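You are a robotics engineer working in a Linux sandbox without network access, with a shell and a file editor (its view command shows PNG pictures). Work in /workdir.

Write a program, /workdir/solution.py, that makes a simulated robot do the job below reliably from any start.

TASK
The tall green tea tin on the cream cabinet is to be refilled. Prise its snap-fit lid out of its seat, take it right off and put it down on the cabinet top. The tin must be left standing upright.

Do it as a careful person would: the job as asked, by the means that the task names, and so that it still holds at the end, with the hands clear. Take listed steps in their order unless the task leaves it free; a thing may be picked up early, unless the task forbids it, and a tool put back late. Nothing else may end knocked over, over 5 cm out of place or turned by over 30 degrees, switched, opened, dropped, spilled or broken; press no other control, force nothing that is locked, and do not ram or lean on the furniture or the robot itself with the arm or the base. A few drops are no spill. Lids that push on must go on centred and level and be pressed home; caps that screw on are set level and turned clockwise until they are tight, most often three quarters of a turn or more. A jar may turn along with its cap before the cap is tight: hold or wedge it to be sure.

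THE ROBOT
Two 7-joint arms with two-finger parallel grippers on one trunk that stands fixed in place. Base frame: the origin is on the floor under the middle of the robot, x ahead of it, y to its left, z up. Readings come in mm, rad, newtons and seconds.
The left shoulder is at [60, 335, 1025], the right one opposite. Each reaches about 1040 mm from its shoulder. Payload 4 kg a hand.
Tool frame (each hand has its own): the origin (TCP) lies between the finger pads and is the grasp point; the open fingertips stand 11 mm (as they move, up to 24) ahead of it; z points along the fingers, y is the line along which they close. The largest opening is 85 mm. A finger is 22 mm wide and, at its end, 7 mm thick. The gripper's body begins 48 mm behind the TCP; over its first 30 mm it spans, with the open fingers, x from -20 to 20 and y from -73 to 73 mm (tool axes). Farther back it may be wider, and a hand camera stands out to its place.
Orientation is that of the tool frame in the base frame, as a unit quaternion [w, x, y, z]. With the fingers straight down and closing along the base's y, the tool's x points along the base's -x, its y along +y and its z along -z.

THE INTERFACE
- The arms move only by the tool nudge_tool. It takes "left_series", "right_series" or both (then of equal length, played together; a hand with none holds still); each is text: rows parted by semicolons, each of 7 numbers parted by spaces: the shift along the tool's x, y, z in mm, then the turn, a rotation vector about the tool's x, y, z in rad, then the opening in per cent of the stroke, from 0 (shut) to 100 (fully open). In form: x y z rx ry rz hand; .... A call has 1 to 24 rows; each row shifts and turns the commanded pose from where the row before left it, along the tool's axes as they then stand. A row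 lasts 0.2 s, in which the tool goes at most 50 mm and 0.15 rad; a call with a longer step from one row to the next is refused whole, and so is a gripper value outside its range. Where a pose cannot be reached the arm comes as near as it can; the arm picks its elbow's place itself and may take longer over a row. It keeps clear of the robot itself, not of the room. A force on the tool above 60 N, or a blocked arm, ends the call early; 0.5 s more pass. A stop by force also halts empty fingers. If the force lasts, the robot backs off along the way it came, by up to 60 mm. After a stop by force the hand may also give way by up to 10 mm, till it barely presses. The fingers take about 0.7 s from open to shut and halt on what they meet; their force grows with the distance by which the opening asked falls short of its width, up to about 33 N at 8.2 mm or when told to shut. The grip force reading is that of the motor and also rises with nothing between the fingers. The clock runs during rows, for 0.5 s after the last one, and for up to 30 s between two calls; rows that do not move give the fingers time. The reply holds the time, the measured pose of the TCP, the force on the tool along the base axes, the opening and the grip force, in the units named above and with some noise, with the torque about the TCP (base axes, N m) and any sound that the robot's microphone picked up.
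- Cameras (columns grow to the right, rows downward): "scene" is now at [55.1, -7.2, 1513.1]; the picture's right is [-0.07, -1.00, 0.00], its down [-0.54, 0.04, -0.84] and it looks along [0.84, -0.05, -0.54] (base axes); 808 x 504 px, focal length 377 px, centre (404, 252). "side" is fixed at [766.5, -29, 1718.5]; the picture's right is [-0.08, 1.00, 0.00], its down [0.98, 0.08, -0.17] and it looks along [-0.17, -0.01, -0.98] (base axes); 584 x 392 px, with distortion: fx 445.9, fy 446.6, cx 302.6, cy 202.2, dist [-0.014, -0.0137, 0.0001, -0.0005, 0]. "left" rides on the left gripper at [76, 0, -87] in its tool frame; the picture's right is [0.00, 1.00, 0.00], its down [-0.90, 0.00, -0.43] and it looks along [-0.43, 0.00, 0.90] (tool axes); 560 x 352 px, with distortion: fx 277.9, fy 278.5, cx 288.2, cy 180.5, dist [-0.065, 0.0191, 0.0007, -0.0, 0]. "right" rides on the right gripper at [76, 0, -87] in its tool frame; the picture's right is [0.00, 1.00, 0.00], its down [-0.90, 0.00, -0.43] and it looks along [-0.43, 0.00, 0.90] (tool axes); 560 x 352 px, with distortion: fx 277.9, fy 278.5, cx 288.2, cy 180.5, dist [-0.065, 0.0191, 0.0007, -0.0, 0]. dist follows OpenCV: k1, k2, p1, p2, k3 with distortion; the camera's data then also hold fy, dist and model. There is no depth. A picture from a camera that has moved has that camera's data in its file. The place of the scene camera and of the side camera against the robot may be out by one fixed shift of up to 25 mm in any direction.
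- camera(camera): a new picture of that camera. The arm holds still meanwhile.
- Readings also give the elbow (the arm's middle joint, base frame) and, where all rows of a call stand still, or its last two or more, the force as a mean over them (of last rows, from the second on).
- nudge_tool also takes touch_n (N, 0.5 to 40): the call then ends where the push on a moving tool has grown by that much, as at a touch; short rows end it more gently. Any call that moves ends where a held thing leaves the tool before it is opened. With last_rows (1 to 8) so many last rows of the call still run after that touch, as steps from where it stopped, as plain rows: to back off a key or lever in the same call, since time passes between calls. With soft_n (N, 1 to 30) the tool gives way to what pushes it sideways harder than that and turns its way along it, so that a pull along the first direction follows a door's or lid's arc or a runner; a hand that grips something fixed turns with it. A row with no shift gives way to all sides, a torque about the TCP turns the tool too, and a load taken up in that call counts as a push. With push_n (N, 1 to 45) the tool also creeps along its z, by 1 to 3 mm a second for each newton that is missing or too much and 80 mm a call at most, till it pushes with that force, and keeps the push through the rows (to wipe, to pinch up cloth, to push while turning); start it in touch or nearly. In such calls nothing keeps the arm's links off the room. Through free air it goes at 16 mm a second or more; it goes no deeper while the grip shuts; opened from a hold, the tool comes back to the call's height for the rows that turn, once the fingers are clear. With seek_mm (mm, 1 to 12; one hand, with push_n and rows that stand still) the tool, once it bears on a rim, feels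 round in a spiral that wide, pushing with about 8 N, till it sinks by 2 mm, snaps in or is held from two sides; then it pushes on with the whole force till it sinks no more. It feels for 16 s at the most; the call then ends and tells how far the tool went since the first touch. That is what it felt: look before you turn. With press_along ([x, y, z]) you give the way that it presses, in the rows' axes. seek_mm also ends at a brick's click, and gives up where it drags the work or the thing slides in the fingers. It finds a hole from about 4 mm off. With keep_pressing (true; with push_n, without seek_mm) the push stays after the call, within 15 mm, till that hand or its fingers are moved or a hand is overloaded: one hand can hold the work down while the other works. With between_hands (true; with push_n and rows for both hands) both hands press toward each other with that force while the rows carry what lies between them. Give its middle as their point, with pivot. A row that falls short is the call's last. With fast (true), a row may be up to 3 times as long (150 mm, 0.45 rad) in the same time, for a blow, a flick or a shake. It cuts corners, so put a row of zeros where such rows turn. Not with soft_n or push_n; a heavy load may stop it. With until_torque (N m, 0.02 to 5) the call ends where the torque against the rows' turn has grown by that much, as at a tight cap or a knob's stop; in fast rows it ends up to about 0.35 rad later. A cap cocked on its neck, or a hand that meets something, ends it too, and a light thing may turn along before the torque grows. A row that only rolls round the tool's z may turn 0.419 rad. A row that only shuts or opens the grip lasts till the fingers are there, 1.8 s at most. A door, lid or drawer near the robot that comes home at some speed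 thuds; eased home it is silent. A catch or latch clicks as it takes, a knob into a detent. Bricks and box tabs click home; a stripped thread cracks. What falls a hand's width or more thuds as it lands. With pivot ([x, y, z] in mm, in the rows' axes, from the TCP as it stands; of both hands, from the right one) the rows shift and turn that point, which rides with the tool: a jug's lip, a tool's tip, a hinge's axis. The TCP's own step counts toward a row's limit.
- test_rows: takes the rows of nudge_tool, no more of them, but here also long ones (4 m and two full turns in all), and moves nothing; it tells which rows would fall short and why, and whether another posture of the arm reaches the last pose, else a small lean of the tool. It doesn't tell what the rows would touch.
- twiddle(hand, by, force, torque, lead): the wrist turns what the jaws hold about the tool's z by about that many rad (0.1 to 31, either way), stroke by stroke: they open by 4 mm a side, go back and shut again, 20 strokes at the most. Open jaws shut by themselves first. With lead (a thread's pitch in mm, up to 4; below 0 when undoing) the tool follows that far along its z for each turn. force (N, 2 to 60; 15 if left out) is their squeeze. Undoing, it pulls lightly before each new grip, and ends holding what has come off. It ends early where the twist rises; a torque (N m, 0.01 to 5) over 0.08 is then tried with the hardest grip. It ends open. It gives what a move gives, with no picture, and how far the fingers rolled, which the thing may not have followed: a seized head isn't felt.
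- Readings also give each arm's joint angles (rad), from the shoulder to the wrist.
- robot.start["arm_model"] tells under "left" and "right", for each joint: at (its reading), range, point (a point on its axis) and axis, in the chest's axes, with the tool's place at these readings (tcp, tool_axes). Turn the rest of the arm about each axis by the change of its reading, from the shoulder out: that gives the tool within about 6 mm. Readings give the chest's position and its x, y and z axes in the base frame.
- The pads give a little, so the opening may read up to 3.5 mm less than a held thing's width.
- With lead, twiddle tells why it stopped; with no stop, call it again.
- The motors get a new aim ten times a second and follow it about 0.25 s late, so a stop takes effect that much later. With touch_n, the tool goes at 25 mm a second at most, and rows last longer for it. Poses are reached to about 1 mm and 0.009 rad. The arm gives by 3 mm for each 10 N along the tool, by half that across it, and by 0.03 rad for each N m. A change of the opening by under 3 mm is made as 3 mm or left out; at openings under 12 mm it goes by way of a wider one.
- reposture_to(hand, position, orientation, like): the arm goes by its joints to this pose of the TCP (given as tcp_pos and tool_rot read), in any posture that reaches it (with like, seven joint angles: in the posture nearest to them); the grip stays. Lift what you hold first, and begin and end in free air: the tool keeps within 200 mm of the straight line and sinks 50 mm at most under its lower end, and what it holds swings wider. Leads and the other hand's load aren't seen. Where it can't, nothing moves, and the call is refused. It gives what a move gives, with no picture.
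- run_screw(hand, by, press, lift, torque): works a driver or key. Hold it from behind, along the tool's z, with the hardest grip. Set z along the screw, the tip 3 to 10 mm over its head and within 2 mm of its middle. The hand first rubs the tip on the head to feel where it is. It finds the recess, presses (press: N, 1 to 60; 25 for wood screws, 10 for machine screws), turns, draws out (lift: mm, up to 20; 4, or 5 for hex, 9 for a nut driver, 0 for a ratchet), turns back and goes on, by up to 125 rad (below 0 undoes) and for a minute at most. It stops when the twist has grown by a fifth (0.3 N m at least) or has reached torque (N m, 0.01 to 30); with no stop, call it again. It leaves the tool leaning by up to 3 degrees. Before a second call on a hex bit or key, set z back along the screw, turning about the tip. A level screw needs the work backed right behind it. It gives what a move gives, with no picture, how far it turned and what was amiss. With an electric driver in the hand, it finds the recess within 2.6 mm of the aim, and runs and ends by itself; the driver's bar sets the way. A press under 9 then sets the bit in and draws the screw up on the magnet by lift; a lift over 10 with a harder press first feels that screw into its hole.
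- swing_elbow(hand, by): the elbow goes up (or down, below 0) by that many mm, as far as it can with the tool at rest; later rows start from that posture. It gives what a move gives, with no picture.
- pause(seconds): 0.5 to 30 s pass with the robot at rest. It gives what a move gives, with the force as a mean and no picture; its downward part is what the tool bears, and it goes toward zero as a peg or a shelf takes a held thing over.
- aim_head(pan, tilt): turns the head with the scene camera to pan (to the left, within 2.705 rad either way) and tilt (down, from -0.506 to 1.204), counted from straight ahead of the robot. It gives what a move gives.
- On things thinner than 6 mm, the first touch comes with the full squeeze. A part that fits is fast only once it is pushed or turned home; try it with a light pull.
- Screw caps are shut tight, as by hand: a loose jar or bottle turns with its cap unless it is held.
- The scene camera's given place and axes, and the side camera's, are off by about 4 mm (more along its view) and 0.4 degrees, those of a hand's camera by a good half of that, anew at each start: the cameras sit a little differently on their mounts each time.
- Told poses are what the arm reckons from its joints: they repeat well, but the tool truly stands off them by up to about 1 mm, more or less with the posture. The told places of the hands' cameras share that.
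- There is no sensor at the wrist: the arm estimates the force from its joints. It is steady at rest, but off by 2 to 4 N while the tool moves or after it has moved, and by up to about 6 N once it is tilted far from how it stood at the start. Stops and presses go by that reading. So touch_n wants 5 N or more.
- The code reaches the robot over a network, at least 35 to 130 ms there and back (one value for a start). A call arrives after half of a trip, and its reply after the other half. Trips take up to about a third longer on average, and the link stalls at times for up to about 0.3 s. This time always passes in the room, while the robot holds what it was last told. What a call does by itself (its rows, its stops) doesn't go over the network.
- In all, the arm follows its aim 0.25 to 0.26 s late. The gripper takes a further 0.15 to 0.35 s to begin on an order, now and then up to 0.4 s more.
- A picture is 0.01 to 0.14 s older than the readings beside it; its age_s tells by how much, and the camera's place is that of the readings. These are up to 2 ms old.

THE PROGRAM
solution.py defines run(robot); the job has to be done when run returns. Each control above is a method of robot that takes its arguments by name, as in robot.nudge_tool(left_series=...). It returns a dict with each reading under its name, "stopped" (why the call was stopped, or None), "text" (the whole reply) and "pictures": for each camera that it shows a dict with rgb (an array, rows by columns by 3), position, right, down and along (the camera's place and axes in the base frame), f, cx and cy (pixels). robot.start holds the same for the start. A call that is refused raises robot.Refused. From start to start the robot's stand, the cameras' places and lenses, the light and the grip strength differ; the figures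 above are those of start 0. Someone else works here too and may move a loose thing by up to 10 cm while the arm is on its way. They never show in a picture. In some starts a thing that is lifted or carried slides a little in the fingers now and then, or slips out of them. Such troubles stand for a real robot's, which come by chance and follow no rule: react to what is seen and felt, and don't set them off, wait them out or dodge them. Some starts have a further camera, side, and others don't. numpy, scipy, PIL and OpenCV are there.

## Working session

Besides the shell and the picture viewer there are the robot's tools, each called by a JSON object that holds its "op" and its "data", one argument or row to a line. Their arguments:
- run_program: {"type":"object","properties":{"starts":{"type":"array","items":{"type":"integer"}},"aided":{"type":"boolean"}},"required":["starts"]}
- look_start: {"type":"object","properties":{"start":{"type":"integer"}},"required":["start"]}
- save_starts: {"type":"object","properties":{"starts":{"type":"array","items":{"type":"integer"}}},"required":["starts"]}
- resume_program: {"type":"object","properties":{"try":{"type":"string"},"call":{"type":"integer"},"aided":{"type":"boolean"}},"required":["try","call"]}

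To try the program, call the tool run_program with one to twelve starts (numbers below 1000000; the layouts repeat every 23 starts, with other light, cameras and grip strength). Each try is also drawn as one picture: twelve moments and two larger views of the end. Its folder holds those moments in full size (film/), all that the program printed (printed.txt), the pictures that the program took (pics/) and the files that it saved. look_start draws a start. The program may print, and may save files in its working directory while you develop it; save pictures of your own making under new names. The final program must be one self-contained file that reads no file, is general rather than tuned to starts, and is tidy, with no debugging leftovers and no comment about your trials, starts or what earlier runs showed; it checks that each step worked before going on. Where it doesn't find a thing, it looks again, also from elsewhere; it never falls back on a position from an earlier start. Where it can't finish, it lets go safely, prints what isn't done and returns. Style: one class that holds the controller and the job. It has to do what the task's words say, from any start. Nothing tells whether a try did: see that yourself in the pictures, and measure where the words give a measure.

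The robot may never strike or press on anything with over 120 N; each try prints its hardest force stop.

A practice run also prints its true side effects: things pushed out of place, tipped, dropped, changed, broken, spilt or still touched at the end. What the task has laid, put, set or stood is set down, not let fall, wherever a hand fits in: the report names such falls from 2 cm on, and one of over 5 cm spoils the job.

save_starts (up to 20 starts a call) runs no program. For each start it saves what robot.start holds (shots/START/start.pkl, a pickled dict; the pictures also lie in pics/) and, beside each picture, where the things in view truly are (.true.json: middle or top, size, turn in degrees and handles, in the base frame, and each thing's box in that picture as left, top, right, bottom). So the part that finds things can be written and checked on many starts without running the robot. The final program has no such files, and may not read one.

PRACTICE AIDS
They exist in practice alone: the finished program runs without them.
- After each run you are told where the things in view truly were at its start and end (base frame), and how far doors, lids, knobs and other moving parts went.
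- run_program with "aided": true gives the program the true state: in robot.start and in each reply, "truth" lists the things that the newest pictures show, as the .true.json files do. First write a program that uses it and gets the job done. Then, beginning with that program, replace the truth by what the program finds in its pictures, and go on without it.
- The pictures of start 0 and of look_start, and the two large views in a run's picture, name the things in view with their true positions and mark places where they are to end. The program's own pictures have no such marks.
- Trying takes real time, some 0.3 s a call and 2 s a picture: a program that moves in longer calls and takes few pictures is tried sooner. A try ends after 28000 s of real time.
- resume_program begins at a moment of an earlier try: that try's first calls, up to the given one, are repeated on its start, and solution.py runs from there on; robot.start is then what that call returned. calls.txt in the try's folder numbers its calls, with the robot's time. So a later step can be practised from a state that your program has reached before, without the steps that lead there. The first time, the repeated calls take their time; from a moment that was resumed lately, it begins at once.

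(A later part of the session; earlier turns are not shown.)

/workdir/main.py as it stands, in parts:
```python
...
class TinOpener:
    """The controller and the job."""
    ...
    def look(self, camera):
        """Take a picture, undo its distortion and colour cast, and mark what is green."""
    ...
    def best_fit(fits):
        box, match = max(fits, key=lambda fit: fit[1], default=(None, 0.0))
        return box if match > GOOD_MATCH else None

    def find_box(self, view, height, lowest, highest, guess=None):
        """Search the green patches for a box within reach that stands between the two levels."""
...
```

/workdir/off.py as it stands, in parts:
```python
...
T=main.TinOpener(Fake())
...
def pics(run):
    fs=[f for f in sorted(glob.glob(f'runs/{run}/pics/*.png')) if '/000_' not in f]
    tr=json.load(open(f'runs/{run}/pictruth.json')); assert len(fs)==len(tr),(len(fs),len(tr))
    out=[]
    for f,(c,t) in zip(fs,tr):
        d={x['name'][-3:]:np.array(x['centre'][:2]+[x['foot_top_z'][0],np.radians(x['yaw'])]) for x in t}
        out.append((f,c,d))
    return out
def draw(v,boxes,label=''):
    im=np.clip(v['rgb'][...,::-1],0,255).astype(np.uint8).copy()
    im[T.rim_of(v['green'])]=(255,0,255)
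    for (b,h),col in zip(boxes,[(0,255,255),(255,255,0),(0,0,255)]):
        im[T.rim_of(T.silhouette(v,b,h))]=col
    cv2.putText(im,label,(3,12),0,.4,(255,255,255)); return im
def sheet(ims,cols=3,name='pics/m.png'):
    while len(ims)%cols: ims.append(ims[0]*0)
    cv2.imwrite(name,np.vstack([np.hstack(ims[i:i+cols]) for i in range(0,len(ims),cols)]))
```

{"op": "run_program", "data": {
  "starts": [9,6,7,8,11,13],
  "aided": true
}}

```text
start 9: the program ran to its end; ended at 128 s after 82 calls; force stops 0; side effects: none; picture: runs/022_start9/film.png
truly, at the start (base frame, mm): green tea tin middle [890.0, -50.0, 832.0], turned 0.0 degrees
truly, at the end (base frame, mm): green tea tin middle [891.0, -49.0, 832.0], turned 0.0 degrees; green tea tin lid middle [927.0, -229.0, 764.0], turned 0.0 degrees; cream cabinet top drawer key middle [821.0, -148.0, 684.0], turned to -0.0 degrees (shut 0.0, open 90.0)
truly, parts that move: cream cabinet top drawer key turns from 0 (shut) to 90 (open) degrees: -0 at the start, -0 to -0 on the way, -0 at the end; cream cabinet top drawer slides from 0 (shut) to 285 (open) mm: 0 at the start, 0 to 0 on the way, 0 at the end; seal embosser ram slides from -1 (shut) to 31 (open) mm: -1 at the start, -1 to -1 on the way, -1 at the end; seal embosser lever turns from 0 (shut) to 70 (open) degrees: 0 at the start, 0 to 0 on the way, 0 at the end; badge press ram slides from -1 (shut) to 31 (open) mm: -1 at the start, -1 to -1 on the way, -1 at the end; cream cabinet middle drawer slides from 0 (shut) to 285 (open) mm: 0 at the start, 0 to 0 on the way, 0 at the end; badge press lever turns from 0 (shut) to 70 (open) degrees: 0 at the start, 0 to 0 on the way, 0 at the end
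The lid slipped out of the fingers.
Done: the tin stands open and its lid lies on the cabinet top.

start 6: the program ran to its end; ended at 89 s after 56 calls; force stops 0; side effects: none; picture: runs/022_start6/film.png
truly, at the start (base frame, mm): green tea tin middle [840.0, 0.0, 832.0], turned 0.0 degrees
truly, at the end (base frame, mm): green tea tin middle [842.0, 4.0, 832.0], turned 0.0 degrees; green tea tin lid middle [826.0, -58.0, 790.0], turned 19.0 degrees; cream cabinet top drawer key middle [771.0, -98.0, 684.0], turned to -0.0 degrees (shut 0.0, open 90.0)
truly, parts that move: cream cabinet top drawer key turns from 0 (shut) to 90 (open) degrees: -0 at the start, -0 to -0 on the way, -0 at the end; cream cabinet top drawer slides from 0 (shut) to 285 (open) mm: 0 at the start, 0 to 0 on the way, 0 at the end; seal embosser ram slides from -1 (shut) to 31 (open) mm: -1 at the start, -1 to -1 on the way, -1 at the end; seal embosser lever turns from 0 (shut) to 70 (open) degrees: 0 at the start, 0 to 0 on the way, 0 at the end
The lid slipped out of the fingers.
Stopped: the lid lies on the cabinet top where it fell, and no hand gets a grip on it. Not done: make sure of lid and tin.

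start 7: the program ran to its end; ended at 121 s after 72 calls; force stops 0; side effects: none; picture: runs/022_start7/film.png
truly, at the start (base frame, mm): green tea tin middle [890.0, -50.0, 832.0], turned 0.0 degrees
truly, at the end (base frame, mm): green tea tin middle [891.0, -55.0, 832.0], turned 0.0 degrees; green tea tin lid middle [881.0, 75.0, 764.0], turned 20.0 degrees; cream cabinet top drawer key middle [821.0, -148.0, 684.0], turned to -0.0 degrees (shut 0.0, open 90.0)
truly, parts that move: cream cabinet top drawer key turns from 0 (shut) to 90 (open) degrees: -0 at the start, -0 to -0 on the way, -0 at the end; cream cabinet top drawer slides from 0 (shut) to 285 (open) mm: 0 at the start, 0 to 0 on the way, 0 at the end; seal embosser ram slides from -1 (shut) to 31 (open) mm: -1 at the start, -1 to -1 on the way, -1 at the end; seal embosser lever turns from 0 (shut) to 70 (open) degrees: 0 at the start, 0 to 0 on the way, 0 at the end; badge press ram slides from -1 (shut) to 31 (open) mm: -1 at the start, -1 to -1 on the way, -1 at the end; badge press lever turns from 0 (shut) to 70 (open) degrees: 0 at the start, 0 to 0 on the way, 0 at the end
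The lid slipped out of the fingers.
Stopped: the right hand cannot reach its place. Not done: make sure of lid and tin.

start 8: the program ran to its end; ended at 111 s after 69 calls; force stops 0; side effects: none; picture: runs/022_start8/film.png
truly, at the start (base frame, mm): green tea tin middle [890.0, 0.0, 832.0], turned 0.0 degrees
truly, at the end (base frame, mm): 
truly, parts that move: cream cabinet top drawer key turns from 0 (shut) to 90 (open) degrees: -0 at the start, -0 to -0 on the way, -0 at the end; cream cabinet top drawer slides from 0 (shut) to 285 (open) mm: 0 at the start, 0 to 0 on the way, 0 at the end; seal embosser ram slides from -1 (shut) to 31 (open) mm: -1 at the start, -1 to -1 on the way, -1 at the end; seal embosser lever turns from 0 (shut) to 70 (open) degrees: 0 at the start, 0 to 0 on the way, 0 at the end; badge press ram slides from -1 (shut) to 31 (open) mm: -1 at the start, -1 to -1 on the way, -1 at the end; cream cabinet middle drawer slides from 0 (shut) to 285 (open) mm: 0 at the start, 0 to 0 on the way, 0 at the end
The lid slipped out of the fingers.
Done: the tin stands open and its lid lies on the cabinet top.

start 11: the program ran to its end; ended at 131 s after 82 calls; force stops 0; side effects: none; picture: runs/022_start11/film.png
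truly, at the start (base frame, mm): green tea tin middle [890.0, -50.0, 832.0], turned 0.0 degrees
truly, at the end (base frame, mm): green tea tin middle [891.0, -50.0, 832.0], turned 0.0 degrees; green tea tin lid middle [934.0, -229.0, 764.0], turned 1.0 degrees; cream cabinet top drawer key middle [821.0, -148.0, 684.0], turned to -0.0 degrees (shut 0.0, open 90.0)
truly, parts that move: cream cabinet top drawer key turns from 0 (shut) to 90 (open) degrees: -0 at the start, -0 to -0 on the way, -0 at the end; cream cabinet top drawer slides from 0 (shut) to 285 (open) mm: 0 at the start, 0 to 0 on the way, 0 at the end; seal embosser ram slides from -1 (shut) to 31 (open) mm: -1 at the start, -1 to -1 on the way, -1 at the end; seal embosser lever turns from 0 (shut) to 70 (open) degrees: 0 at the start, 0 to 0 on the way, 0 at the end; badge press ram slides from -1 (shut) to 31 (open) mm: -1 at the start, -1 to -1 on the way, -1 at the end; cream cabinet middle drawer slides from 0 (shut) to 285 (open) mm: 0 at the start, 0 to 0 on the way, 0 at the end; badge press lever turns from 0 (shut) to 70 (open) degrees: 0 at the start, 0 to 0 on the way, 0 at the end
The lid slipped out of the fingers.
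Done: the tin stands open and its lid lies on the cabinet top.

start 13: the program ran to its end; ended at 111 s after 69 calls; force stops 0; side effects: none; picture: runs/022_start13/film.png
truly, at the start (base frame, mm): green tea tin middle [890.0, 0.0, 832.0], turned 0.0 degrees
truly, at the end (base frame, mm): green tea tin middle [891.0, -1.0, 832.0], turned 0.0 degrees; green tea tin lid middle [931.0, -178.0, 764.0], turned 1.0 degrees; cream cabinet top drawer key middle [821.0, -98.0, 684.0], turned to -0.0 degrees (shut 0.0, open 90.0)
truly, parts that move: cream cabinet top drawer key turns from 0 (shut) to 90 (open) degrees: -0 at the start, -0 to -0 on the way, -0 at the end; cream cabinet top drawer slides from 0 (shut) to 285 (open) mm: 0 at the start, 0 to 0 on the way, 0 at the end; seal embosser ram slides from -1 (shut) to 31 (open) mm: -1 at the start, -1 to -1 on the way, -1 at the end; seal embosser lever turns from 0 (shut) to 70 (open) degrees: 0 at the start, 0 to 0 on the way, 0 at the end; badge press ram slides from -1 (shut) to 31 (open) mm: -1 at the start, -1 to -1 on the way, -1 at the end; cream cabinet middle drawer slides from 0 (shut) to 285 (open) mm: 0 at the start, 0 to 0 on the way, 0 at the end; badge press lever turns from 0 (shut) to 70 (open) degrees: 0 at the start, 0 to 0 on the way, 0 at the end
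The lid slipped out of the fingers.
Done: the tin stands open and its lid lies on the cabinet top.
```

```bash
cd /workdir && for d in 022_start6 022_start7 022_start8 022_start9; do echo "== $d"; grep -v " cam " runs/$d/log.txt | sed 's/ spot [^|]*|//; s/nudge //' | awk '/PRISE/{p=1} p' | cut -c1-200; done
```

```text
== 022_start6
   PRISE True m0.00 tin[842,2,833]y0t0 lid[842,0,949]y0t0
31 58.9 R[845.4,-77.1,957.1] F[-0,-1,-1] M-0.41 o70.0/15 q[0.0,1.1,-0.9,1.2,1.9,0.9,-1.5] tin[842,2,833]y0t0 lid[861,-77,935]y0t5  
32 60.1 R[845.9,-77.8,956.4] F[-1,-2,-1] M-0.41 o85.1/0 q[0.0,1.1,-0.9,1.2,1.9,0.9,-1.5] tin[841,3,833]y0t0 lid[826,-58,790]y19t90  
33 pause 61.7 L[808.7,2.3,810.0] F[1,-2,2] M-0.39 o70.0/31 R[845.9,-77.8,956.1] F[-1,-2,-1] M-0.41 o85.1/0 tin[842,3,833]y0t0 lid[826,-58,790]y19t90  
34 62.5 R[846.2,-77.8,980.8] F[-1,-1,-2] M-0.44 o85.1/0 q[0.0,1.0,-0.9,1.2,1.8,0.9,-1.5] tin[841,3,833]y0t0 lid[826,-58,790]y19t90  
35 64.4 R[845.8,-77.2,981.1] F[-1,-0,-1] M-0.51 o0.0/25 q[0.0,1.0,-0.9,1.2,1.8,0.9,-1.5] tin[842,3,833]y0t0 lid[826,-58,790]y19t90  
36 66.0 R[846.3,-77.6,981.3] F[-1,-1,-2] M-0.42 o85.1/0 q[0.0,1.0,-0.9,1.2,1.8,0.9,-1.5] tin[842,4,833]y0t0 lid[826,-58,790]y19t90  
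37 66.8 R[846.0,-77.6,989.8] F[0,1,-1] M-0.47 o85.1/0 q[0.0,1.0,-0.9,1.2,1.8,0.9,-1.4] tin[842,4,833]y0t0 lid[826,-58,790]y19t90  
38 69.9 R[607.3,-170.2,1039.1] F[-1,-1,-1] M-0.29 o85.1/0 q[-0.6,0.5,-1.3,2.1,2.0,0.6,-1.8] tin[842,4,833]y0t0 lid[826,-58,790]y19t90  
39 71.9 R[720.0,0.3,1019.4] F[-2,-0,-2] M-0.5 o85.1/0 q[0.2,0.9,-1.0,1.4,1.8,1.1,-1.7] tin[842,4,833]y0t0 lid[826,-58,790]y19t90  
   LID_ON_TIN None m0.58 tin[842,4,833]y0t0 lid[826,-58,790]y19t90
41 72.9 R[719.8,0.5,1020.6] F[-2,-0,-2] M-0.43 o85.1/0 q[0.2,0.9,-1.0,1.4,1.8,1.1,-1.7] tin[842,4,833]y0t0 lid[826,-58,790]y19t90  
42 73.7 R[719.8,0.5,1020.6] F[-1,-0,-2] M-0.44 o85.1/0 q[0.2,0.9,-1.0,1.4,1.8,1.1,-1.7] tin[842,4,833]y0t0 lid[826,-58,790]y19t90  
43 75.7 R[605.2,-170.9,1039.0] F[-2,-1,-1] M-0.43 o85.1/0 q[-0.6,0.5,-1.3,2.1,2.0,0.6,-1.8] tin[842,4,833]y0t0 lid[826,-58,790]y19t90  
44 77.9 L[808.9,2.9,809.8] F[1,-1,-0] M-0.28 o85.1/0 q[0.3,1.5,-0.7,1.3,2.8,1.4,-2.4] tin[842,4,832]y0t0 lid[826,-58,790]y19t90  
45 79.5 L[718.8,1.6,818.8] F[2,-3,-0] M-0.33 o85.1/0 q[0.3,1.4,-0.7,1.6,2.7,1.6,-2.5] tin[842,4,832]y0t0 lid[826,-58,790]y19t90  
46 82.3 L[604.8,170.8,1039.0] F[4,-2,-2] M-0.07 o85.1/0 q[-0.5,0.4,-1.1,2.1,2.0,0.5,-1.9] tin[842,4,832]y0t0 lid[826,-58,790]y19t90  
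47 83.8 L[605.1,170.8,1038.2] F[4,-2,-2] M-0.09 o85.1/0 R[606.0,-170.2,1038.4] F[-1,-0,-1] M-0.39 o85.1/0 tin[842,4,832]y0t0 lid[826,-58,790]y19t90  
   SIGHT True [832.7,2.7,755.7] y0.1 m0.88 n8 | tin[842,4,832]y0t0 lid[826,-58,790]y19t90
   FIND_LOOSE_LID [843.9,-26.8,755.7] y20.7 m0.88 tin[842,4,832]y0t0 lid[826,-58,790]y19t90
   PLAN_PICK None m0.00 tin[842,4,832]y0t0 lid[826,-58,790]y19t90
51 85.2 R[606.0,-170.2,1038.3] F[-1,-0,-1] M-0.4 o85.1/0 q[-0.6,0.5,-1.3,2.1,2.0,0.6,-1.8] tin[842,4,832]y0t0 lid[826,-58,790]y19t90  
52 85.9 R[606.0,-170.3,1038.3] F[-1,-0,-1] M-0.39 o85.1/0 q[-0.6,0.5,-1.3,2.1,2.0,0.6,-1.8] tin[842,4,832]y0t0 lid[826,-58,790]y19t90  
53 86.7 R[603.6,-169.0,1038.3] F[-1,-2,-2] M-0.35 o85.1/0 q[-0.6,0.5,-1.3,2.1,2.0,0.6,-1.8] tin[842,4,832]y0t0 lid[826,-58,790]y19t90  
54 87.5 L[605.1,170.8,1038.3] F[4,-2,-1] M-0.08 o85.1/0 q[-0.5,0.4,-1.1,2.1,2.0,0.5,-1.9] tin[842,4,832]y0t0 lid[826,-58,790]y19t90  
55 88.3 L[605.1,170.8,1038.3] F[4,-2,-2] M-0.1 o85.1/0 q[-0.5,0.4,-1.1,2.1,2.0,0.5,-1.9] tin[842,4,832]y0t0 lid[826,-58,790]y19t90  
56 89.0 L[602.1,173.0,1038.3] F[5,-2,-3] M-0.16 o85.1/0 q[-0.6,0.4,-1.1,2.1,2.0,0.5,-1.9] tin[842,4,832]y0t0 lid[826,-58,790]y19t90  
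== 022_start7
   PRISE True m0.00 tin[891,-53,833]y0t0 lid[892,-52,949]y0t1
30 59.8 R[890.2,31.8,953.8] F[1,-0,-1] M0.23 o70.0/29 q[0.3,1.2,-0.9,0.7,1.7,0.9,-1.2] tin[891,-53,833]y0t0 lid[902,32,948]y0t1  
31 61.0 R[889.0,31.7,955.4] F[1,-0,1] M0.22 o85.3/0 q[0.3,1.2,-0.9,0.7,1.7,0.9,-1.2] tin[891,-54,833]y0t0 lid[881,49,764]y20t0 thud 
32 pause 62.6 L[862.5,-53.6,813.8] F[-1,0,4] M-0.21 o70.0/29 R[889.0,31.8,955.3] F[1,0,1] M0.22 o85.3/0 tin[891,-54,833]y0t0 lid[881,49,764]y20t0  
33 63.3 R[889.6,32.0,980.0] F[1,1,-1] M0.15 o85.3/0 q[0.3,1.2,-0.9,0.7,1.7,0.9,-1.2] tin[891,-54,833]y0t0 lid[881,49,764]y20t0  
34 65.1 R[889.4,32.3,980.5] F[-0,-1,-0] M0.41 o0.0/24 q[0.3,1.2,-0.9,0.7,1.7,0.9,-1.2] tin[891,-54,833]y0t0 lid[881,49,764]y20t0  
35 66.7 R[889.9,31.9,980.4] F[1,0,-0] M0.22 o85.3/0 q[0.3,1.2,-0.9,0.7,1.7,0.9,-1.2] tin[891,-54,833]y0t0 lid[881,49,764]y20t0  
36 67.4 R[889.6,32.1,987.2] F[-0,0,-0] M0.26 o85.3/0 q[0.3,1.2,-0.9,0.7,1.7,0.9,-1.1] tin[891,-54,833]y0t0 lid[881,49,764]y20t0  
37 70.6 R[660.8,-224.4,1037.9] F[1,-1,-0] M0.49 o85.3/0 q[-0.7,0.6,-1.2,2.0,1.9,0.5,-1.6] tin[891,-55,833]y0t0 lid[881,49,764]y20t0  
38 72.7 R[773.1,-53.9,1018.4] F[0,-1,-1] M0.36 o85.3/0 q[0.0,0.9,-1.0,1.4,1.8,1.0,-1.6] tin[891,-54,833]y0t0 lid[881,49,764]y20t0  
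   LID_ON_TIN None m0.48 tin[891,-54,833]y0t0 lid[881,49,764]y20t0
40 73.8 R[773.1,-54.4,1019.1] F[0,-1,-1] M0.41 o85.3/0 q[0.0,0.9,-1.0,1.4,1.8,1.0,-1.6] tin[891,-55,833]y0t0 lid[881,49,764]y20t0  
41 74.5 R[773.1,-54.4,1019.0] F[1,-1,-1] M0.39 o85.3/0 q[0.0,0.9,-1.0,1.4,1.8,1.0,-1.6] tin[891,-55,833]y0t0 lid[881,49,764]y20t0  
42 76.5 R[660.9,-223.7,1038.2] F[1,-1,-1] M0.4 o85.3/0 q[-0.7,0.6,-1.2,2.0,1.9,0.5,-1.6] tin[891,-55,833]y0t0 lid[881,49,764]y20t0  
43 78.7 L[862.3,-54.1,813.2] F[-0,0,0] M-0.31 o85.3/0 q[0.4,1.5,-0.7,1.0,2.7,1.1,-2.3] tin[891,-55,832]y0t0 lid[881,49,764]y20t0  
44 80.5 L[773.1,-52.0,821.5] F[-1,1,-0] M-0.09 o85.3/0 q[0.4,1.5,-0.7,1.3,2.7,1.4,-2.3] tin[891,-55,832]y0t0 lid[881,49,764]y20t0  
45 83.0 L[659.9,117.8,1037.0] F[-0,1,1] M-0.35 o85.3/0 q[-0.3,0.6,-1.0,1.9,1.9,0.6,-1.7] tin[891,-55,832]y0t0 lid[881,49,764]y20t0  
46 83.8 L[660.5,117.9,1036.9] F[-1,0,1] M-0.3 o85.3/0 R[661.0,-224.2,1037.9] F[0,-1,-1] M0.36 o85.3/0 tin[891,-55,832]y0t0 lid[881,49,764]y20t0  
   SIGHT True [887.6,-55.4,754.2] y-0.6 m0.99 n11 | tin[891,-55,832]y0t0 lid[881,49,764]y20t0
   FIND_LOOSE_LID [876.4,53.8,754.2] y20.0 m0.99 tin[891,-55,832]y0t0 lid[881,49,764]y20t0
   PLAN_PICK None m0.00 tin[891,-55,832]y0t0 lid[881,49,764]y20t0
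50 87.2 L[859.5,70.7,1007.8] F[-0,0,-0] M-0.06 o0.0/24 q[-0.2,1.0,-1.1,1.2,1.4,0.5,-0.7] tin[891,-55,832]y0t0 lid[881,49,764]y20t0  
51 90.5 L[859.2,70.0,809.9] F[-2,2,1] M-0.29 o0.0/24 q[-0.2,1.3,-0.9,1.3,2.2,0.4,-1.4] tin[891,-55,832]y0t0 lid[881,49,764]y20t0  
52 93.4 L[859.2,70.6,796.0] F[-0,3,1] M-0.27 o0.0/24 q[-0.2,1.4,-1.0,1.3,2.3,0.4,-1.4] tin[891,-55,832]y0t0 lid[881,49,764]y20t0  row 12 (left hand): the force on the tool changed by as much as 
53 94.8 L[859.0,70.5,795.9] F[-0,2,1] M-0.3 o0.0/20 q[-0.2,1.4,-1.0,1.3,2.3,0.4,-1.4] tin[891,-55,832]y0t0 lid[881,49,764]y20t0  row 4 (left hand): the force on the tool changed by as much as w
54 97.4 L[858.8,115.8,796.3] F[-2,-1,5] M-0.3 o0.0/24 q[-0.3,1.4,-1.0,1.3,2.3,0.4,-1.4] tin[891,-55,832]y0t0 lid[881,76,770]y20t11  
55 99.7 L[859.3,117.5,1007.2] F[0,2,0] M-0.25 o0.0/24 q[-0.3,1.0,-1.0,1.2,1.3,0.4,-0.5] tin[891,-55,832]y0t0 lid[881,75,764]y20t0  
56 102.2 L[859.3,118.4,1007.5] F[0,2,1] M-0.25 o85.3/0 q[-0.3,1.0,-1.0,1.2,1.3,0.4,-0.5] tin[891,-55,832]y0t0 lid[881,75,764]y20t0  
57 103.0 L[859.3,118.2,1007.2] F[0,2,1] M-0.24 o85.3/0 q[-0.3,1.0,-1.0,1.2,1.3,0.4,-0.5] tin[891,-55,832]y0t0 lid[881,75,764]y20t0  
58 105.3 L[658.2,116.9,1038.5] F[-2,0,0] M-0.36 o85.3/0 q[0.8,0.4,0.6,1.9,0.8,-0.1,-1.0] tin[891,-55,832]y0t0 lid[881,75,764]y20t0  
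59 106.0 L[658.1,116.5,1037.6] F[-2,1,0] M-0.34 o85.3/0 R[658.0,-225.2,1037.0] F[2,-0,-1] M0.28 o85.3/0 tin[891,-55,832]y0t0 lid[881,75,764]y20t0  
   SIGHT True [887.1,-55.3,754.2] y-1.1 m0.99 n11 | tin[891,-55,832]y0t0 lid[881,75,764]y20t0
   FIND_LOOSE_LID [1094.8,-177.0,754.2] y-89.6 m0.99 tin[891,-55,832]y0t0 lid[881,75,764]y20t0
   PLAN_PICK None m0.00 tin[891,-55,832]y0t0 lid[881,75,764]y20t0
64 110.7 R[1010.1,-199.2,1012.2] F[-1,-1,0] M0.28 o0.0/23 q[0.0,1.4,-1.4,0.0,1.0,0.9,0.4] tin[891,-55,832]y0t0 lid[881,75,764]y20t0  
65 111.5 R[1010.8,-199.1,1012.2] F[0,-1,-1] M0.38 o0.0/24 q[0.0,1.4,-1.4,0.0,1.0,0.9,0.4] tin[891,-55,832]y0t0 lid[881,75,764]y20t0  
66 112.3 R[1010.8,-199.2,1012.0] F[1,-1,-1] M0.37 o0.0/23 q[0.0,1.4,-1.4,0.0,1.0,0.9,0.4] tin[891,-55,832]y0t0 lid[881,75,764]y20t0  
67 114.0 R[1011.3,-199.3,1012.0] F[-0,0,-0] M0.19 o85.3/0 q[0.0,1.4,-1.4,0.0,1.0,0.9,0.4] tin[891,-55,832]y0t0 lid[881,75,764]y20t0  
68 114.8 R[1011.2,-199.3,1012.1] F[-0,0,-0] M0.18 o85.3/0 q[0.0,1.4,-1.4,0.0,1.0,0.9,0.4] tin[891,-55,832]y0t0 lid[881,75,764]y20t0  
69 118.5 R[657.1,-223.5,1036.1] F[1,-0,-0] M0.11 o85.3/0 q[-0.7,0.5,-1.1,2.0,2.0,0.4,-1.7] tin[891,-55,832]y0t0 lid[881,75,764]y20t0  
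70 119.3 L[658.0,116.5,1037.7] F[-1,1,0] M-0.33 o85.3/0 q[0.8,0.4,0.6,1.9,0.8,-0.1,-1.0] tin[891,-55,832]y0t0 lid[881,75,764]y20t0  
71 120.1 L[658.0,116.5,1037.7] F[-1,1,0] M-0.33 o85.3/0 q[0.8,0.4,0.6,1.9,0.8,-0.1,-1.0] tin[891,-55,832]y0t0 lid[881,75,764]y20t0  
72 120.8 L[658.0,116.5,1037.7] F[-1,1,0] M-0.32 o85.3/0 q[0.8,0.4,0.6,1.9,0.8,-0.1,-1.0] tin[891,-55,832]y0t0 lid[881,75,764]y20t0  
== 022_start8
   PRISE True m0.00 tin[891,-1,833]y0t0 lid[891,0,949]y0t1
31 60.0 R[893.6,-60.2,954.5] F[0,0,0] M0.04 o69.9/32 q[0.1,1.2,-0.9,1.0,1.8,0.8,-1.3] tin[890,-1,833]y0t0 lid[906,-59,948]y0t1  
32 61.2 R[893.6,-60.1,954.7] F[0,0,0] M0.04 o85.3/0 q[0.1,1.2,-0.9,1.0,1.8,0.8,-1.3]   
33 pause 62.7 L[858.0,-0.7,810.6] F[-2,1,3] M-0.45 o69.9/33 R[893.6,-60.1,954.6] F[1,0,0] M0.03 o85.3/0   
34 64.2 R[894.2,-61.2,980.8] F[3,0,-1] M-0.04 o85.3/0 q[0.1,1.1,-0.9,0.9,1.7,0.9,-1.2]   
35 66.0 R[893.9,-61.2,980.5] F[2,-0,-1] M0.01 o0.0/27 q[0.1,1.1,-0.9,0.9,1.7,0.9,-1.3]   
36 67.5 R[893.6,-61.3,980.9] F[2,0,-1] M0.02 o85.3/0 q[0.1,1.1,-0.9,0.9,1.7,0.9,-1.3]   
37 68.2 R[894.2,-61.0,988.3] F[2,-1,-0] M0.14 o85.3/0 q[0.1,1.1,-0.9,0.9,1.7,0.9,-1.2]   
38 70.7 R[659.3,-172.9,1039.5] F[3,0,-0] M0.14 o85.3/0 q[-0.5,0.6,-1.2,1.9,1.9,0.6,-1.6]   
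39 72.7 R[773.1,-1.1,1019.7] F[1,-2,-0] M0.26 o85.3/0 q[0.2,0.9,-1.0,1.3,1.7,1.0,-1.5]   
   LID_ON_TIN None m0.71 
41 73.7 R[772.4,-1.2,1020.0] F[0,-1,0] M0.2 o85.3/0 q[0.2,0.9,-1.0,1.3,1.8,1.0,-1.5]   
42 74.4 R[772.5,-1.2,1020.0] F[0,-1,-0] M0.2 o85.3/0 q[0.2,0.9,-1.0,1.3,1.8,1.0,-1.5]   
43 77.1 R[660.1,-170.9,1038.8] F[1,-1,0] M0.15 o85.3/0 q[-0.5,0.6,-1.2,1.9,1.9,0.6,-1.6]   
44 79.1 L[857.7,-0.5,810.2] F[0,1,-2] M-0.28 o85.3/0 q[0.3,1.5,-0.7,1.1,2.8,1.2,-2.3]   
45 80.7 L[768.6,0.2,819.1] F[2,-0,-2] M-0.37 o85.3/0 q[0.3,1.4,-0.7,1.5,2.8,1.5,-2.4]   
46 84.1 L[658.5,170.5,1036.7] F[-0,-1,-1] M-0.21 o85.3/0 q[-0.4,0.5,-0.9,2.0,2.0,0.4,-1.8]   
47 85.6 L[658.4,169.2,1037.7] F[1,-0,-1] M-0.16 o85.3/0 R[659.5,-172.3,1040.0] F[3,-0,0] M0.16 o85.3/0   
   SIGHT True [884.9,1.9,755.1] y0.4 m0.98 n11 | 
   FIND_LOOSE_LID [911.7,-122.3,755.1] y13.7 m0.98 
   PLAN_PICK ((0.61, 10.0), (array([ 901.97969925, -124.68289859,  774.40 m0.00 
51 88.0 R[847.7,-138.5,987.8] F[-1,-1,-0] M0.14 o85.3/0 q[-0.2,1.0,-1.0,1.3,1.7,0.6,-1.2]   
52 89.6 R[846.0,-138.4,854.7] F[0,0,0] M0.1 o85.3/0 q[-0.2,1.2,-0.9,1.4,2.2,0.6,-1.6]   
   PLAN_PICK ((0.61, 10.0), (array([ 905.13547301, -123.9440006 ,  774.40 m0.00 
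54 90.8 R[904.3,-122.8,803.6] F[1,0,-0] M0.09 o85.3/0 q[-0.1,1.3,-0.9,1.1,2.1,0.4,-1.4]   
55 92.6 R[904.1,-123.3,777.1] F[2,-1,1] M0.16 o85.3/0 q[-0.1,1.4,-0.9,1.1,2.2,0.5,-1.5]   
56 93.5 R[904.9,-124.2,774.2] F[2,0,2] M-0.01 o85.3/0 q[-0.1,1.4,-0.9,1.1,2.2,0.5,-1.5]   
57 95.3 R[905.0,-123.5,774.6] F[4,1,2] M-0.11 o69.9/33 q[-0.1,1.4,-0.9,1.1,2.2,0.5,-1.5] tin[890,0,832]y0t0 lid[915,-120,764]y16t180  
58 96.4 R[905.3,-123.8,799.0] F[1,-1,-1] M0.12 o69.9/33 q[-0.1,1.3,-0.9,1.1,2.2,0.4,-1.4] tin[890,0,832]y0t0 lid[916,-120,789]y16t180  
59 97.6 R[917.2,-179.0,798.5] F[0,0,0] M0.07 o69.9/33 q[-0.1,1.4,-0.9,1.1,2.2,0.7,-1.6] tin[890,0,832]y0t0 lid[928,-178,788]y1t180  
60 98.3 R[917.3,-179.3,798.5] F[1,-1,-0] M0.04 o69.9/33 q[-0.1,1.4,-0.9,1.1,2.2,0.7,-1.6] tin[890,0,832]y0t0 lid[928,-178,788]y1t180  
61 102.0 R[917.5,-179.4,774.4] F[2,1,2] M-0.03 o69.9/32 q[-0.1,1.4,-0.9,1.1,2.2,0.6,-1.6] tin[890,0,832]y0t0 lid[929,-178,764]y1t180  row 16 (right hand): the force on the tool changed by as much as
62 103.4 R[917.6,-179.2,774.2] F[2,1,1] M-0.02 o69.9/32 q[-0.1,1.4,-0.8,1.1,2.2,0.7,-1.6] tin[890,0,832]y0t0 lid[929,-178,764]y1t180  row 4 (right hand): the force on the tool changed by as much as 
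   RETAKE_LID None m0.00 tin[890,0,832]y0t0 lid[929,-178,764]y1t180
63 104.6 R[917.3,-179.0,773.8] F[2,1,0] M0.02 o85.3/0 q[-0.1,1.4,-0.8,1.1,2.2,0.7,-1.6]   
64 107.3 R[917.8,-179.1,988.6] F[1,0,-2] M0.0 o85.3/0 q[-0.1,1.1,-1.0,1.0,1.7,0.7,-1.1]   
65 109.7 R[654.7,-169.1,1039.1] F[2,0,-2] M0.11 o85.3/0 q[-0.5,0.6,-1.2,2.0,1.9,0.6,-1.6]   
66 110.4 L[655.5,171.6,1038.1] F[1,-0,-1] M-0.12 o85.3/0 R[655.5,-168.7,1039.3] F[2,-0,-2] M0.15 o85.3/0   
   SIGHT True [884.9,1.7,755.1] y0.6 m0.98 n11 | 
   FIND_LOOSE_LID [923.8,-176.6,755.1] y-0.4 m0.98 
== 022_start9
   PRISE True m0.00 tin[891,-49,833]y0t0 lid[890,-49,949]y0t1
30 55.3 R[879.2,-130.3,956.4] F[2,-1,0] M0.12 o69.9/27 q[-0.0,1.1,-0.9,1.2,1.8,0.8,-1.4] tin[891,-49,833]y0t0 lid[890,-130,950]y0t1  
31 56.5 R[879.5,-130.4,956.7] F[0,-1,1] M0.01 o85.2/0 q[-0.0,1.1,-0.9,1.2,1.8,0.8,-1.4] tin[891,-49,833]y0t0 lid[890,-128,764]y10t0  
32 pause 58.0 L[862.3,-49.6,811.2] F[-0,2,1] M-0.15 o69.9/28 R[879.5,-130.4,956.6] F[1,-1,1] M0.01 o85.2/0 tin[891,-49,833]y0t0 lid[890,-128,764]y10t0  
33 59.6 R[879.7,-130.3,980.6] F[1,-2,2] M-0.09 o85.2/0 q[-0.0,1.0,-0.9,1.1,1.8,0.8,-1.4] tin[890,-49,833]y0t0 lid[890,-128,764]y10t0  
34 62.0 R[879.5,-130.7,981.1] F[2,-0,3] M-0.05 o0.0/15 q[-0.0,1.0,-0.9,1.1,1.8,0.8,-1.4] tin[890,-49,833]y0t0 lid[890,-128,764]y10t0  
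35 63.7 R[879.6,-130.6,980.9] F[1,-2,3] M-0.01 o84.8/0 q[-0.0,1.0,-0.9,1.1,1.8,0.8,-1.4] tin[890,-49,833]y0t0 lid[890,-128,764]y10t0  
36 64.5 R[880.3,-130.6,988.8] F[3,-1,2] M-0.04 o84.8/0 q[-0.0,1.0,-0.9,1.1,1.8,0.8,-1.3] tin[890,-49,833]y0t0 lid[890,-128,764]y10t0  
37 67.0 R[659.7,-220.6,1038.3] F[4,-1,1] M0.07 o84.8/0 q[-0.7,0.6,-1.2,2.0,1.9,0.5,-1.6] tin[891,-49,833]y0t0 lid[890,-128,764]y10t0  
38 69.0 R[773.8,-49.5,1019.7] F[2,-1,2] M-0.12 o84.8/0 q[0.1,0.9,-1.0,1.4,1.8,1.0,-1.6] tin[891,-49,833]y0t0 lid[890,-128,764]y10t0  
   LID_ON_TIN None m0.56 tin[891,-49,833]y0t0 lid[890,-128,764]y10t0
40 70.1 R[773.6,-49.7,1019.6] F[2,-1,2] M-0.11 o84.8/0 q[0.1,0.9,-1.0,1.4,1.8,1.0,-1.6] tin[891,-49,833]y0t0 lid[890,-128,764]y10t0  
41 70.8 R[773.6,-49.8,1019.7] F[1,-0,2] M-0.12 o84.8/0 q[0.1,0.9,-1.0,1.4,1.8,1.0,-1.6] tin[891,-49,833]y0t0 lid[890,-128,764]y10t0  
42 72.9 R[659.7,-220.8,1039.1] F[2,-0,2] M-0.31 o84.8/0 q[-0.7,0.6,-1.2,2.0,1.9,0.5,-1.6] tin[891,-49,833]y0t0 lid[890,-128,764]y10t0  
43 74.5 L[862.3,-49.7,810.8] F[0,3,0] M-0.25 o85.2/0 q[0.4,1.5,-0.7,1.0,2.7,1.2,-2.2] tin[891,-49,832]y0t0 lid[890,-128,764]y10t0  
44 76.8 L[772.5,-51.3,818.6] F[-0,4,-1] M-0.28 o85.2/0 q[0.4,1.5,-0.7,1.3,2.7,1.4,-2.3] tin[891,-49,832]y0t0 lid[890,-128,764]y10t0  
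45 79.5 L[658.9,119.1,1037.8] F[-0,2,-1] M-0.07 o85.2/0 q[-0.3,0.6,-1.0,1.9,1.9,0.6,-1.7] tin[891,-49,832]y0t0 lid[890,-128,764]y10t0  
46 80.2 L[659.2,118.8,1037.7] F[-1,2,-1] M-0.08 o85.2/0 R[659.9,-220.5,1038.3] F[3,-1,3] M-0.33 o84.8/0 tin[891,-49,832]y0t0 lid[890,-128,764]y10t0  
   SIGHT True [885.6,-52.3,755.7] y0.3 m0.87 n8 | tin[891,-49,832]y0t0 lid[890,-128,764]y10t0
   FIND_LOOSE_LID [887.9,-133.2,755.7] y10.1 m0.87 tin[891,-49,832]y0t0 lid[890,-128,764]y10t0
   PLAN_PICK None m0.00 tin[891,-49,832]y0t0 lid[890,-128,764]y10t0
51 83.2 R[871.1,-149.9,1009.6] F[4,-2,0] M0.03 o0.0/21 q[-0.3,1.1,-1.2,1.2,1.3,0.5,-0.5] tin[891,-49,832]y0t0 lid[890,-128,764]y10t0  
52 85.7 R[870.5,-149.9,812.3] F[2,2,2] M-0.18 o0.0/20 q[-0.3,1.3,-1.0,1.3,2.2,0.3,-1.2] tin[891,-49,832]y0t0 lid[890,-128,764]y10t0  
53 88.8 R[870.3,-149.8,796.0] F[3,-2,1] M0.02 o0.0/20 q[-0.3,1.4,-1.0,1.3,2.2,0.3,-1.2] tin[891,-49,832]y0t0 lid[890,-128,764]y10t0  row 13 (right hand): the force on the tool changed by as much as
54 90.2 R[870.1,-149.8,795.9] F[3,-2,1] M0.0 o0.0/20 q[-0.3,1.4,-1.0,1.3,2.2,0.4,-1.2] tin[891,-49,832]y0t0 lid[890,-128,764]y10t0  row 4 (right hand): the force on the tool changed by as much as 
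55 93.8 R[871.0,-225.0,795.4] F[4,1,3] M-0.18 o0.0/20 q[-0.4,1.4,-1.0,1.3,2.1,0.2,-1.1] tin[891,-49,832]y0t0 lid[887,-176,774]y17t17  
56 95.9 R[870.5,-225.3,1007.0] F[2,-0,3] M-0.22 o0.0/20 q[-0.0,0.8,0.0,1.2,2.1,-0.4,-1.8] tin[891,-49,832]y0t0 lid[886,-174,764]y17t0  
57 97.5 R[870.8,-225.3,1007.2] F[1,-1,2] M-0.12 o85.2/0 q[-0.0,0.8,0.0,1.2,2.1,-0.4,-1.8] tin[891,-49,832]y0t0 lid[886,-174,764]y17t0  
58 98.2 R[870.8,-225.3,1007.2] F[1,-1,2] M-0.12 o85.2/0 q[-0.0,0.8,0.0,1.2,2.1,-0.4,-1.8] tin[891,-49,832]y0t0 lid[886,-174,764]y17t0  
59 100.6 R[655.7,-224.1,1039.6] F[3,0,0] M0.05 o85.2/0 q[-0.6,0.5,-1.0,2.0,2.0,0.3,-1.8] tin[891,-49,832]y0t0 lid[886,-174,764]y17t0  
60 102.1 L[656.3,119.0,1039.5] F[0,1,-2] M-0.19 o85.2/0 R[656.4,-224.2,1039.6] F[4,1,-0] M-0.15 o85.2/0 tin[891,-49,832]y0t0 lid[886,-174,764]y17t0  
   SIGHT True [887.1,-50.0,755.7] y1.0 m0.99 n11 | tin[891,-49,832]y0t0 lid[886,-174,764]y17t0
   FIND_LOOSE_LID [883.3,-174.9,755.7] y17.3 m0.99 tin[891,-49,832]y0t0 lid[886,-174,764]y17t0
   PLAN_PICK ((0.61, 10.0), (array([ 873.79395958, -177.89128963,  775.00 m0.00 tin[891,-49,832]y0t0 lid[886,-174,764]y17t0
64 104.4 R[819.9,-196.6,988.5] F[3,-2,0] M-0.19 o85.2/0 q[-0.3,0.8,-0.7,1.5,1.6,0.2,-1.2] tin[891,-49,832]y0t0 lid[886,-174,764]y17t0  
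65 106.1 R[819.4,-196.0,856.1] F[3,-1,-1] M-0.14 o85.2/0 q[-0.4,1.2,-0.9,1.6,2.4,0.5,-1.6] tin[891,-49,832]y0t0 lid[886,-174,764]y17t0  
   PLAN_PICK ((0.61, 10.0), (array([ 875.85983618, -178.15944969,  775.00 m0.00 tin[891,-49,832]y0t0 lid[886,-174,764]y17t0
67 107.4 R[875.3,-178.6,804.7] F[2,-1,2] M-0.18 o85.2/0 q[-0.3,1.3,-0.9,1.3,2.3,0.4,-1.6] tin[891,-49,832]y0t0 lid[886,-174,764]y17t0  
68 109.1 R[875.4,-178.9,777.5] F[1,-0,3] M-0.22 o85.2/0 q[-0.3,1.4,-0.9,1.3,2.4,0.4,-1.6] tin[891,-49,832]y0t0 lid[886,-174,764]y17t0  
69 110.1 R[876.4,-177.7,775.7] F[2,0,3] M-0.34 o85.2/0 q[-0.3,1.4,-0.9,1.3,2.4,0.4,-1.6] tin[891,-49,832]y0t0 lid[886,-174,764]y17t0  
70 112.2 R[876.2,-177.7,775.6] F[2,1,3] M-0.43 o69.9/28 q[-0.3,1.4,-0.9,1.3,2.4,0.4,-1.6] tin[891,-49,832]y0t0 lid[886,-174,764]y17t0  
71 113.1 R[876.0,-178.2,800.9] F[2,-1,0] M-0.2 o69.9/28 q[-0.3,1.3,-0.9,1.3,2.4,0.4,-1.6] tin[891,-49,832]y0t0 lid[886,-174,789]y17t0  
72 114.2 R[916.5,-231.4,799.2] F[3,-1,0] M-0.12 o69.9/28 q[-0.2,1.3,-0.8,1.2,2.2,0.6,-1.6] tin[891,-49,832]y0t0 lid[927,-230,788]y0t0  
73 115.0 R[916.2,-231.0,799.4] F[3,-1,-0] M-0.12 o69.9/28 q[-0.2,1.3,-0.8,1.2,2.2,0.6,-1.6] tin[891,-49,832]y0t0 lid[927,-230,788]y1t0  
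74 118.5 R[916.2,-230.3,776.0] F[-0,-2,2] M-0.19 o69.9/28 q[-0.2,1.4,-0.8,1.2,2.3,0.6,-1.7] tin[891,-49,832]y0t0 lid[927,-229,764]y1t0  row 15 (right hand): the force on the tool changed by as much as
75 120.1 R[916.2,-230.4,775.8] F[0,-3,2] M-0.08 o69.9/28 q[-0.2,1.4,-0.8,1.2,2.3,0.6,-1.7] tin[891,-49,832]y0t0 lid[927,-229,764]y0t0  row 5 (right hand): the force on the tool changed by as much as 
   RETAKE_LID None m0.00 tin[891,-49,832]y0t0 lid[927,-229,764]y0t0
76 121.3 R[916.1,-230.4,775.7] F[0,-2,2] M-0.04 o85.2/0 q[-0.2,1.4,-0.8,1.2,2.3,0.6,-1.7] tin[891,-49,832]y0t0 lid[927,-229,764]y0t0  
77 124.0 R[916.3,-230.1,987.4] F[2,-2,0] M-0.12 o85.2/0 q[-0.2,1.1,-0.9,1.1,1.7,0.7,-1.1] tin[891,-49,832]y0t0 lid[927,-229,764]y0t0  
78 126.7 R[656.6,-218.9,1037.7] F[3,-1,1] M-0.1 o85.2/0 q[-0.7,0.6,-1.2,2.0,2.0,0.5,-1.6] tin[891,-49,832]y0t0 lid[927,-229,764]y0t0  
79 127.4 L[657.3,120.0,1038.4] F[1,1,-0] M-0.19 o85.2/0 R[657.0,-218.6,1037.8] F[3,-1,1] M-0.07 o85.2/0 tin[891,-49,832]y0t0 lid[927,-229,764]y0t0  
   SIGHT True [887.9,-50.2,755.7] y1.4 m0.99 n11 | tin[891,-49,832]y0t0 lid[927,-229,764]y0t0
   FIND_LOOSE_LID [923.6,-232.4,755.7] y-0.0 m0.99 tin[891,-49,832]y0t0 lid[927,-229,764]y0t0
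```

View /workdir/runs/022_start6/film.png

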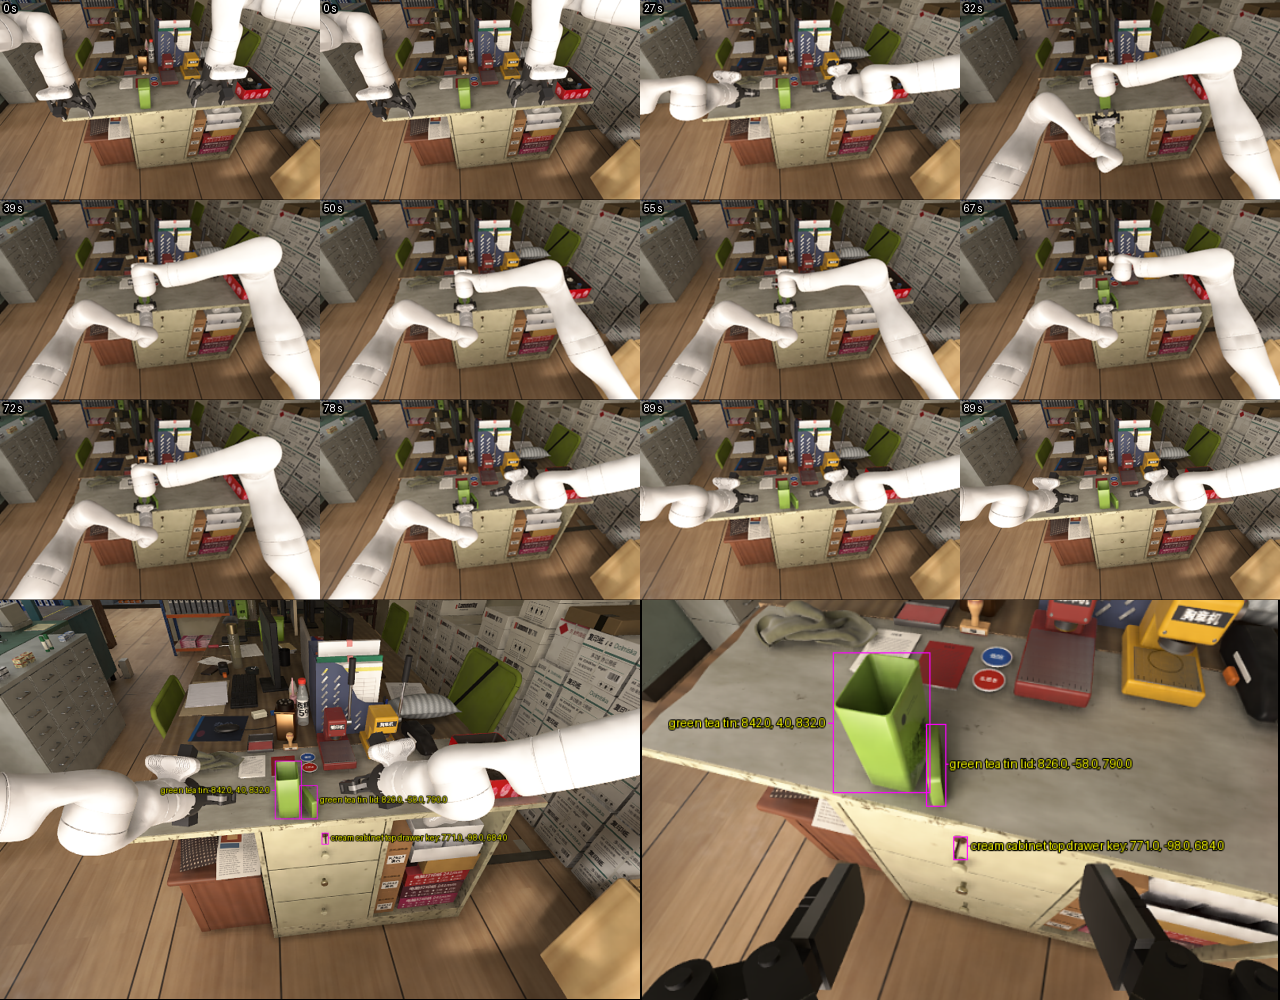

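```bash
cd /workdir && ls runs/022_start7/pics | grep png | tail -8; cat off.py | head -60
```

```text
049_right.png
059_right.png
060_left.png
061_right.png
075_right.png
076_left.png
077_right.png
078_left.png
import pickle,json,numpy as np,cv2,glob,time,sys
import main
np.set_printoptions(precision=2,suppress=True,linewidth=200)
class Fake:
    Refused=ValueError
    def __init__(s): s.start=pickle.load(open('shots/0/start.pkl','rb'))
    def camera(s,camera):
        p=json.load(open(camera.replace('.png','.json'))); p['rgb']=cv2.imread(camera)[...,::-1]
        return {'pictures':{camera:p}}
T=main.TinOpener(Fake())
def truth(i):
    return np.array([t for t in json.load(open(f'shots/{i}/pics/000_scene.true.json'))['things'] if t['name']=='green tea tin'][0]['centre'][:2]+[755,0])
if __name__=='__main__':
    for d in sorted(glob.glob('shots/*'),key=lambda s:int(s[6:])):
        i=int(d[6:]); t=time.time(); v=T.look(f'shots/{i}/pics/000_scene.png')
        allf=[]; T.best_fit=lambda f:(allf.extend(f),main.TinOpener.best_fit(f))[1]
        b=T.find_box(v,173.,500,1100)
        other=max([m for bb,m in allf if np.linalg.norm(bb-truth(i))>100],default=0)
        print(i,None if b is None else (b-truth(i),round(T.match(v,b,173.),2)),'other',round(other,2),round(time.time()-t,2),{json.load(open(f)).get('model') for f in glob.glob(d+'/pics/*[et].json') if 'true' not in f})
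def pics(run):
    fs=[f for f in sorted(glob.glob(f'runs/{run}/pics/*.png')) if '/000_' not in f]
    tr=json.load(open(f'runs/{run}/pictruth.json')); assert len(fs)==len(tr),(len(fs),len(tr))
    out=[]
    for f,(c,t) in zip(fs,tr):
        d={x['name'][-3:]:np.array(x['centre'][:2]+[x['foot_top_z'][0],np.radians(x['yaw'])]) for x in t}
        out.append((f,c,d))
    return out
def draw(v,boxes,label=''):
    im=np.clip(v['rgb'][...,::-1],0,255).astype(np.uint8).copy()
    im[T.rim_of(v['green'])]=(255,0,255)
    for (b,h),col in zip(boxes,[(0,255,255),(255,255,0),(0,0,255)]):
        im[T.rim_of(T.silhouette(v,b,h))]=col
    cv2.putText(im,label,(3,12),0,.4,(255,255,255)); return im
def sheet(ims,cols=3,name='pics/m.png'):
    while len(ims)%cols: ims.append(ims[0]*0)
    cv2.imwrite(name,np.vstack([np.hstack(ims[i:i+cols]) for i in range(0,len(ims),cols)]))
```

```bash
cd /workdir && cat > t10.py <<'E'
from off import *
P=pics('022_start7')
ims=[]
for f,c,d in P[-4:]:
    v=T.look(f); T.tin=d['tin'].copy()
    allf=[]; T.best_fit=lambda f:(allf.extend(f),main.TinOpener.best_fit(f))[1]
    b=T.find_box(v,18.,754.2,754.2)
    print(f,c,b,d['lid'],sorted([round(m,2) for _,m in allf])[-5:])
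    ims.append(draw(v,[(T.tin,155.)]+([(b,18.)] if b is not None else []),f))
sheet(ims,2)
E
python3 t10.py
```

```text
runs/022_start7/pics/075_right.png right None [881.    75.   755.     0.35] [np.float64(0.5), np.float64(0.52), np.float64(0.52)]
runs/022_start7/pics/076_left.png left [1081.88 -192.27  754.2     0.03] [881.    75.   755.     0.35] [np.float64(0.62), np.float64(0.63), np.float64(0.63), np.float64(0.63), np.float64(0.76)]
runs/022_start7/pics/077_right.png right None [881.    75.   755.     0.35] [np.float64(0.49), np.float64(0.53), np.float64(0.53)]
runs/022_start7/pics/078_left.png left [1080.78 -192.46  754.2     0.02] [881.    75.   755.     0.35] [np.float64(0.6), np.float64(0.6), np.float64(0.6), np.float64(0.61), np.float64(0.77)]
```

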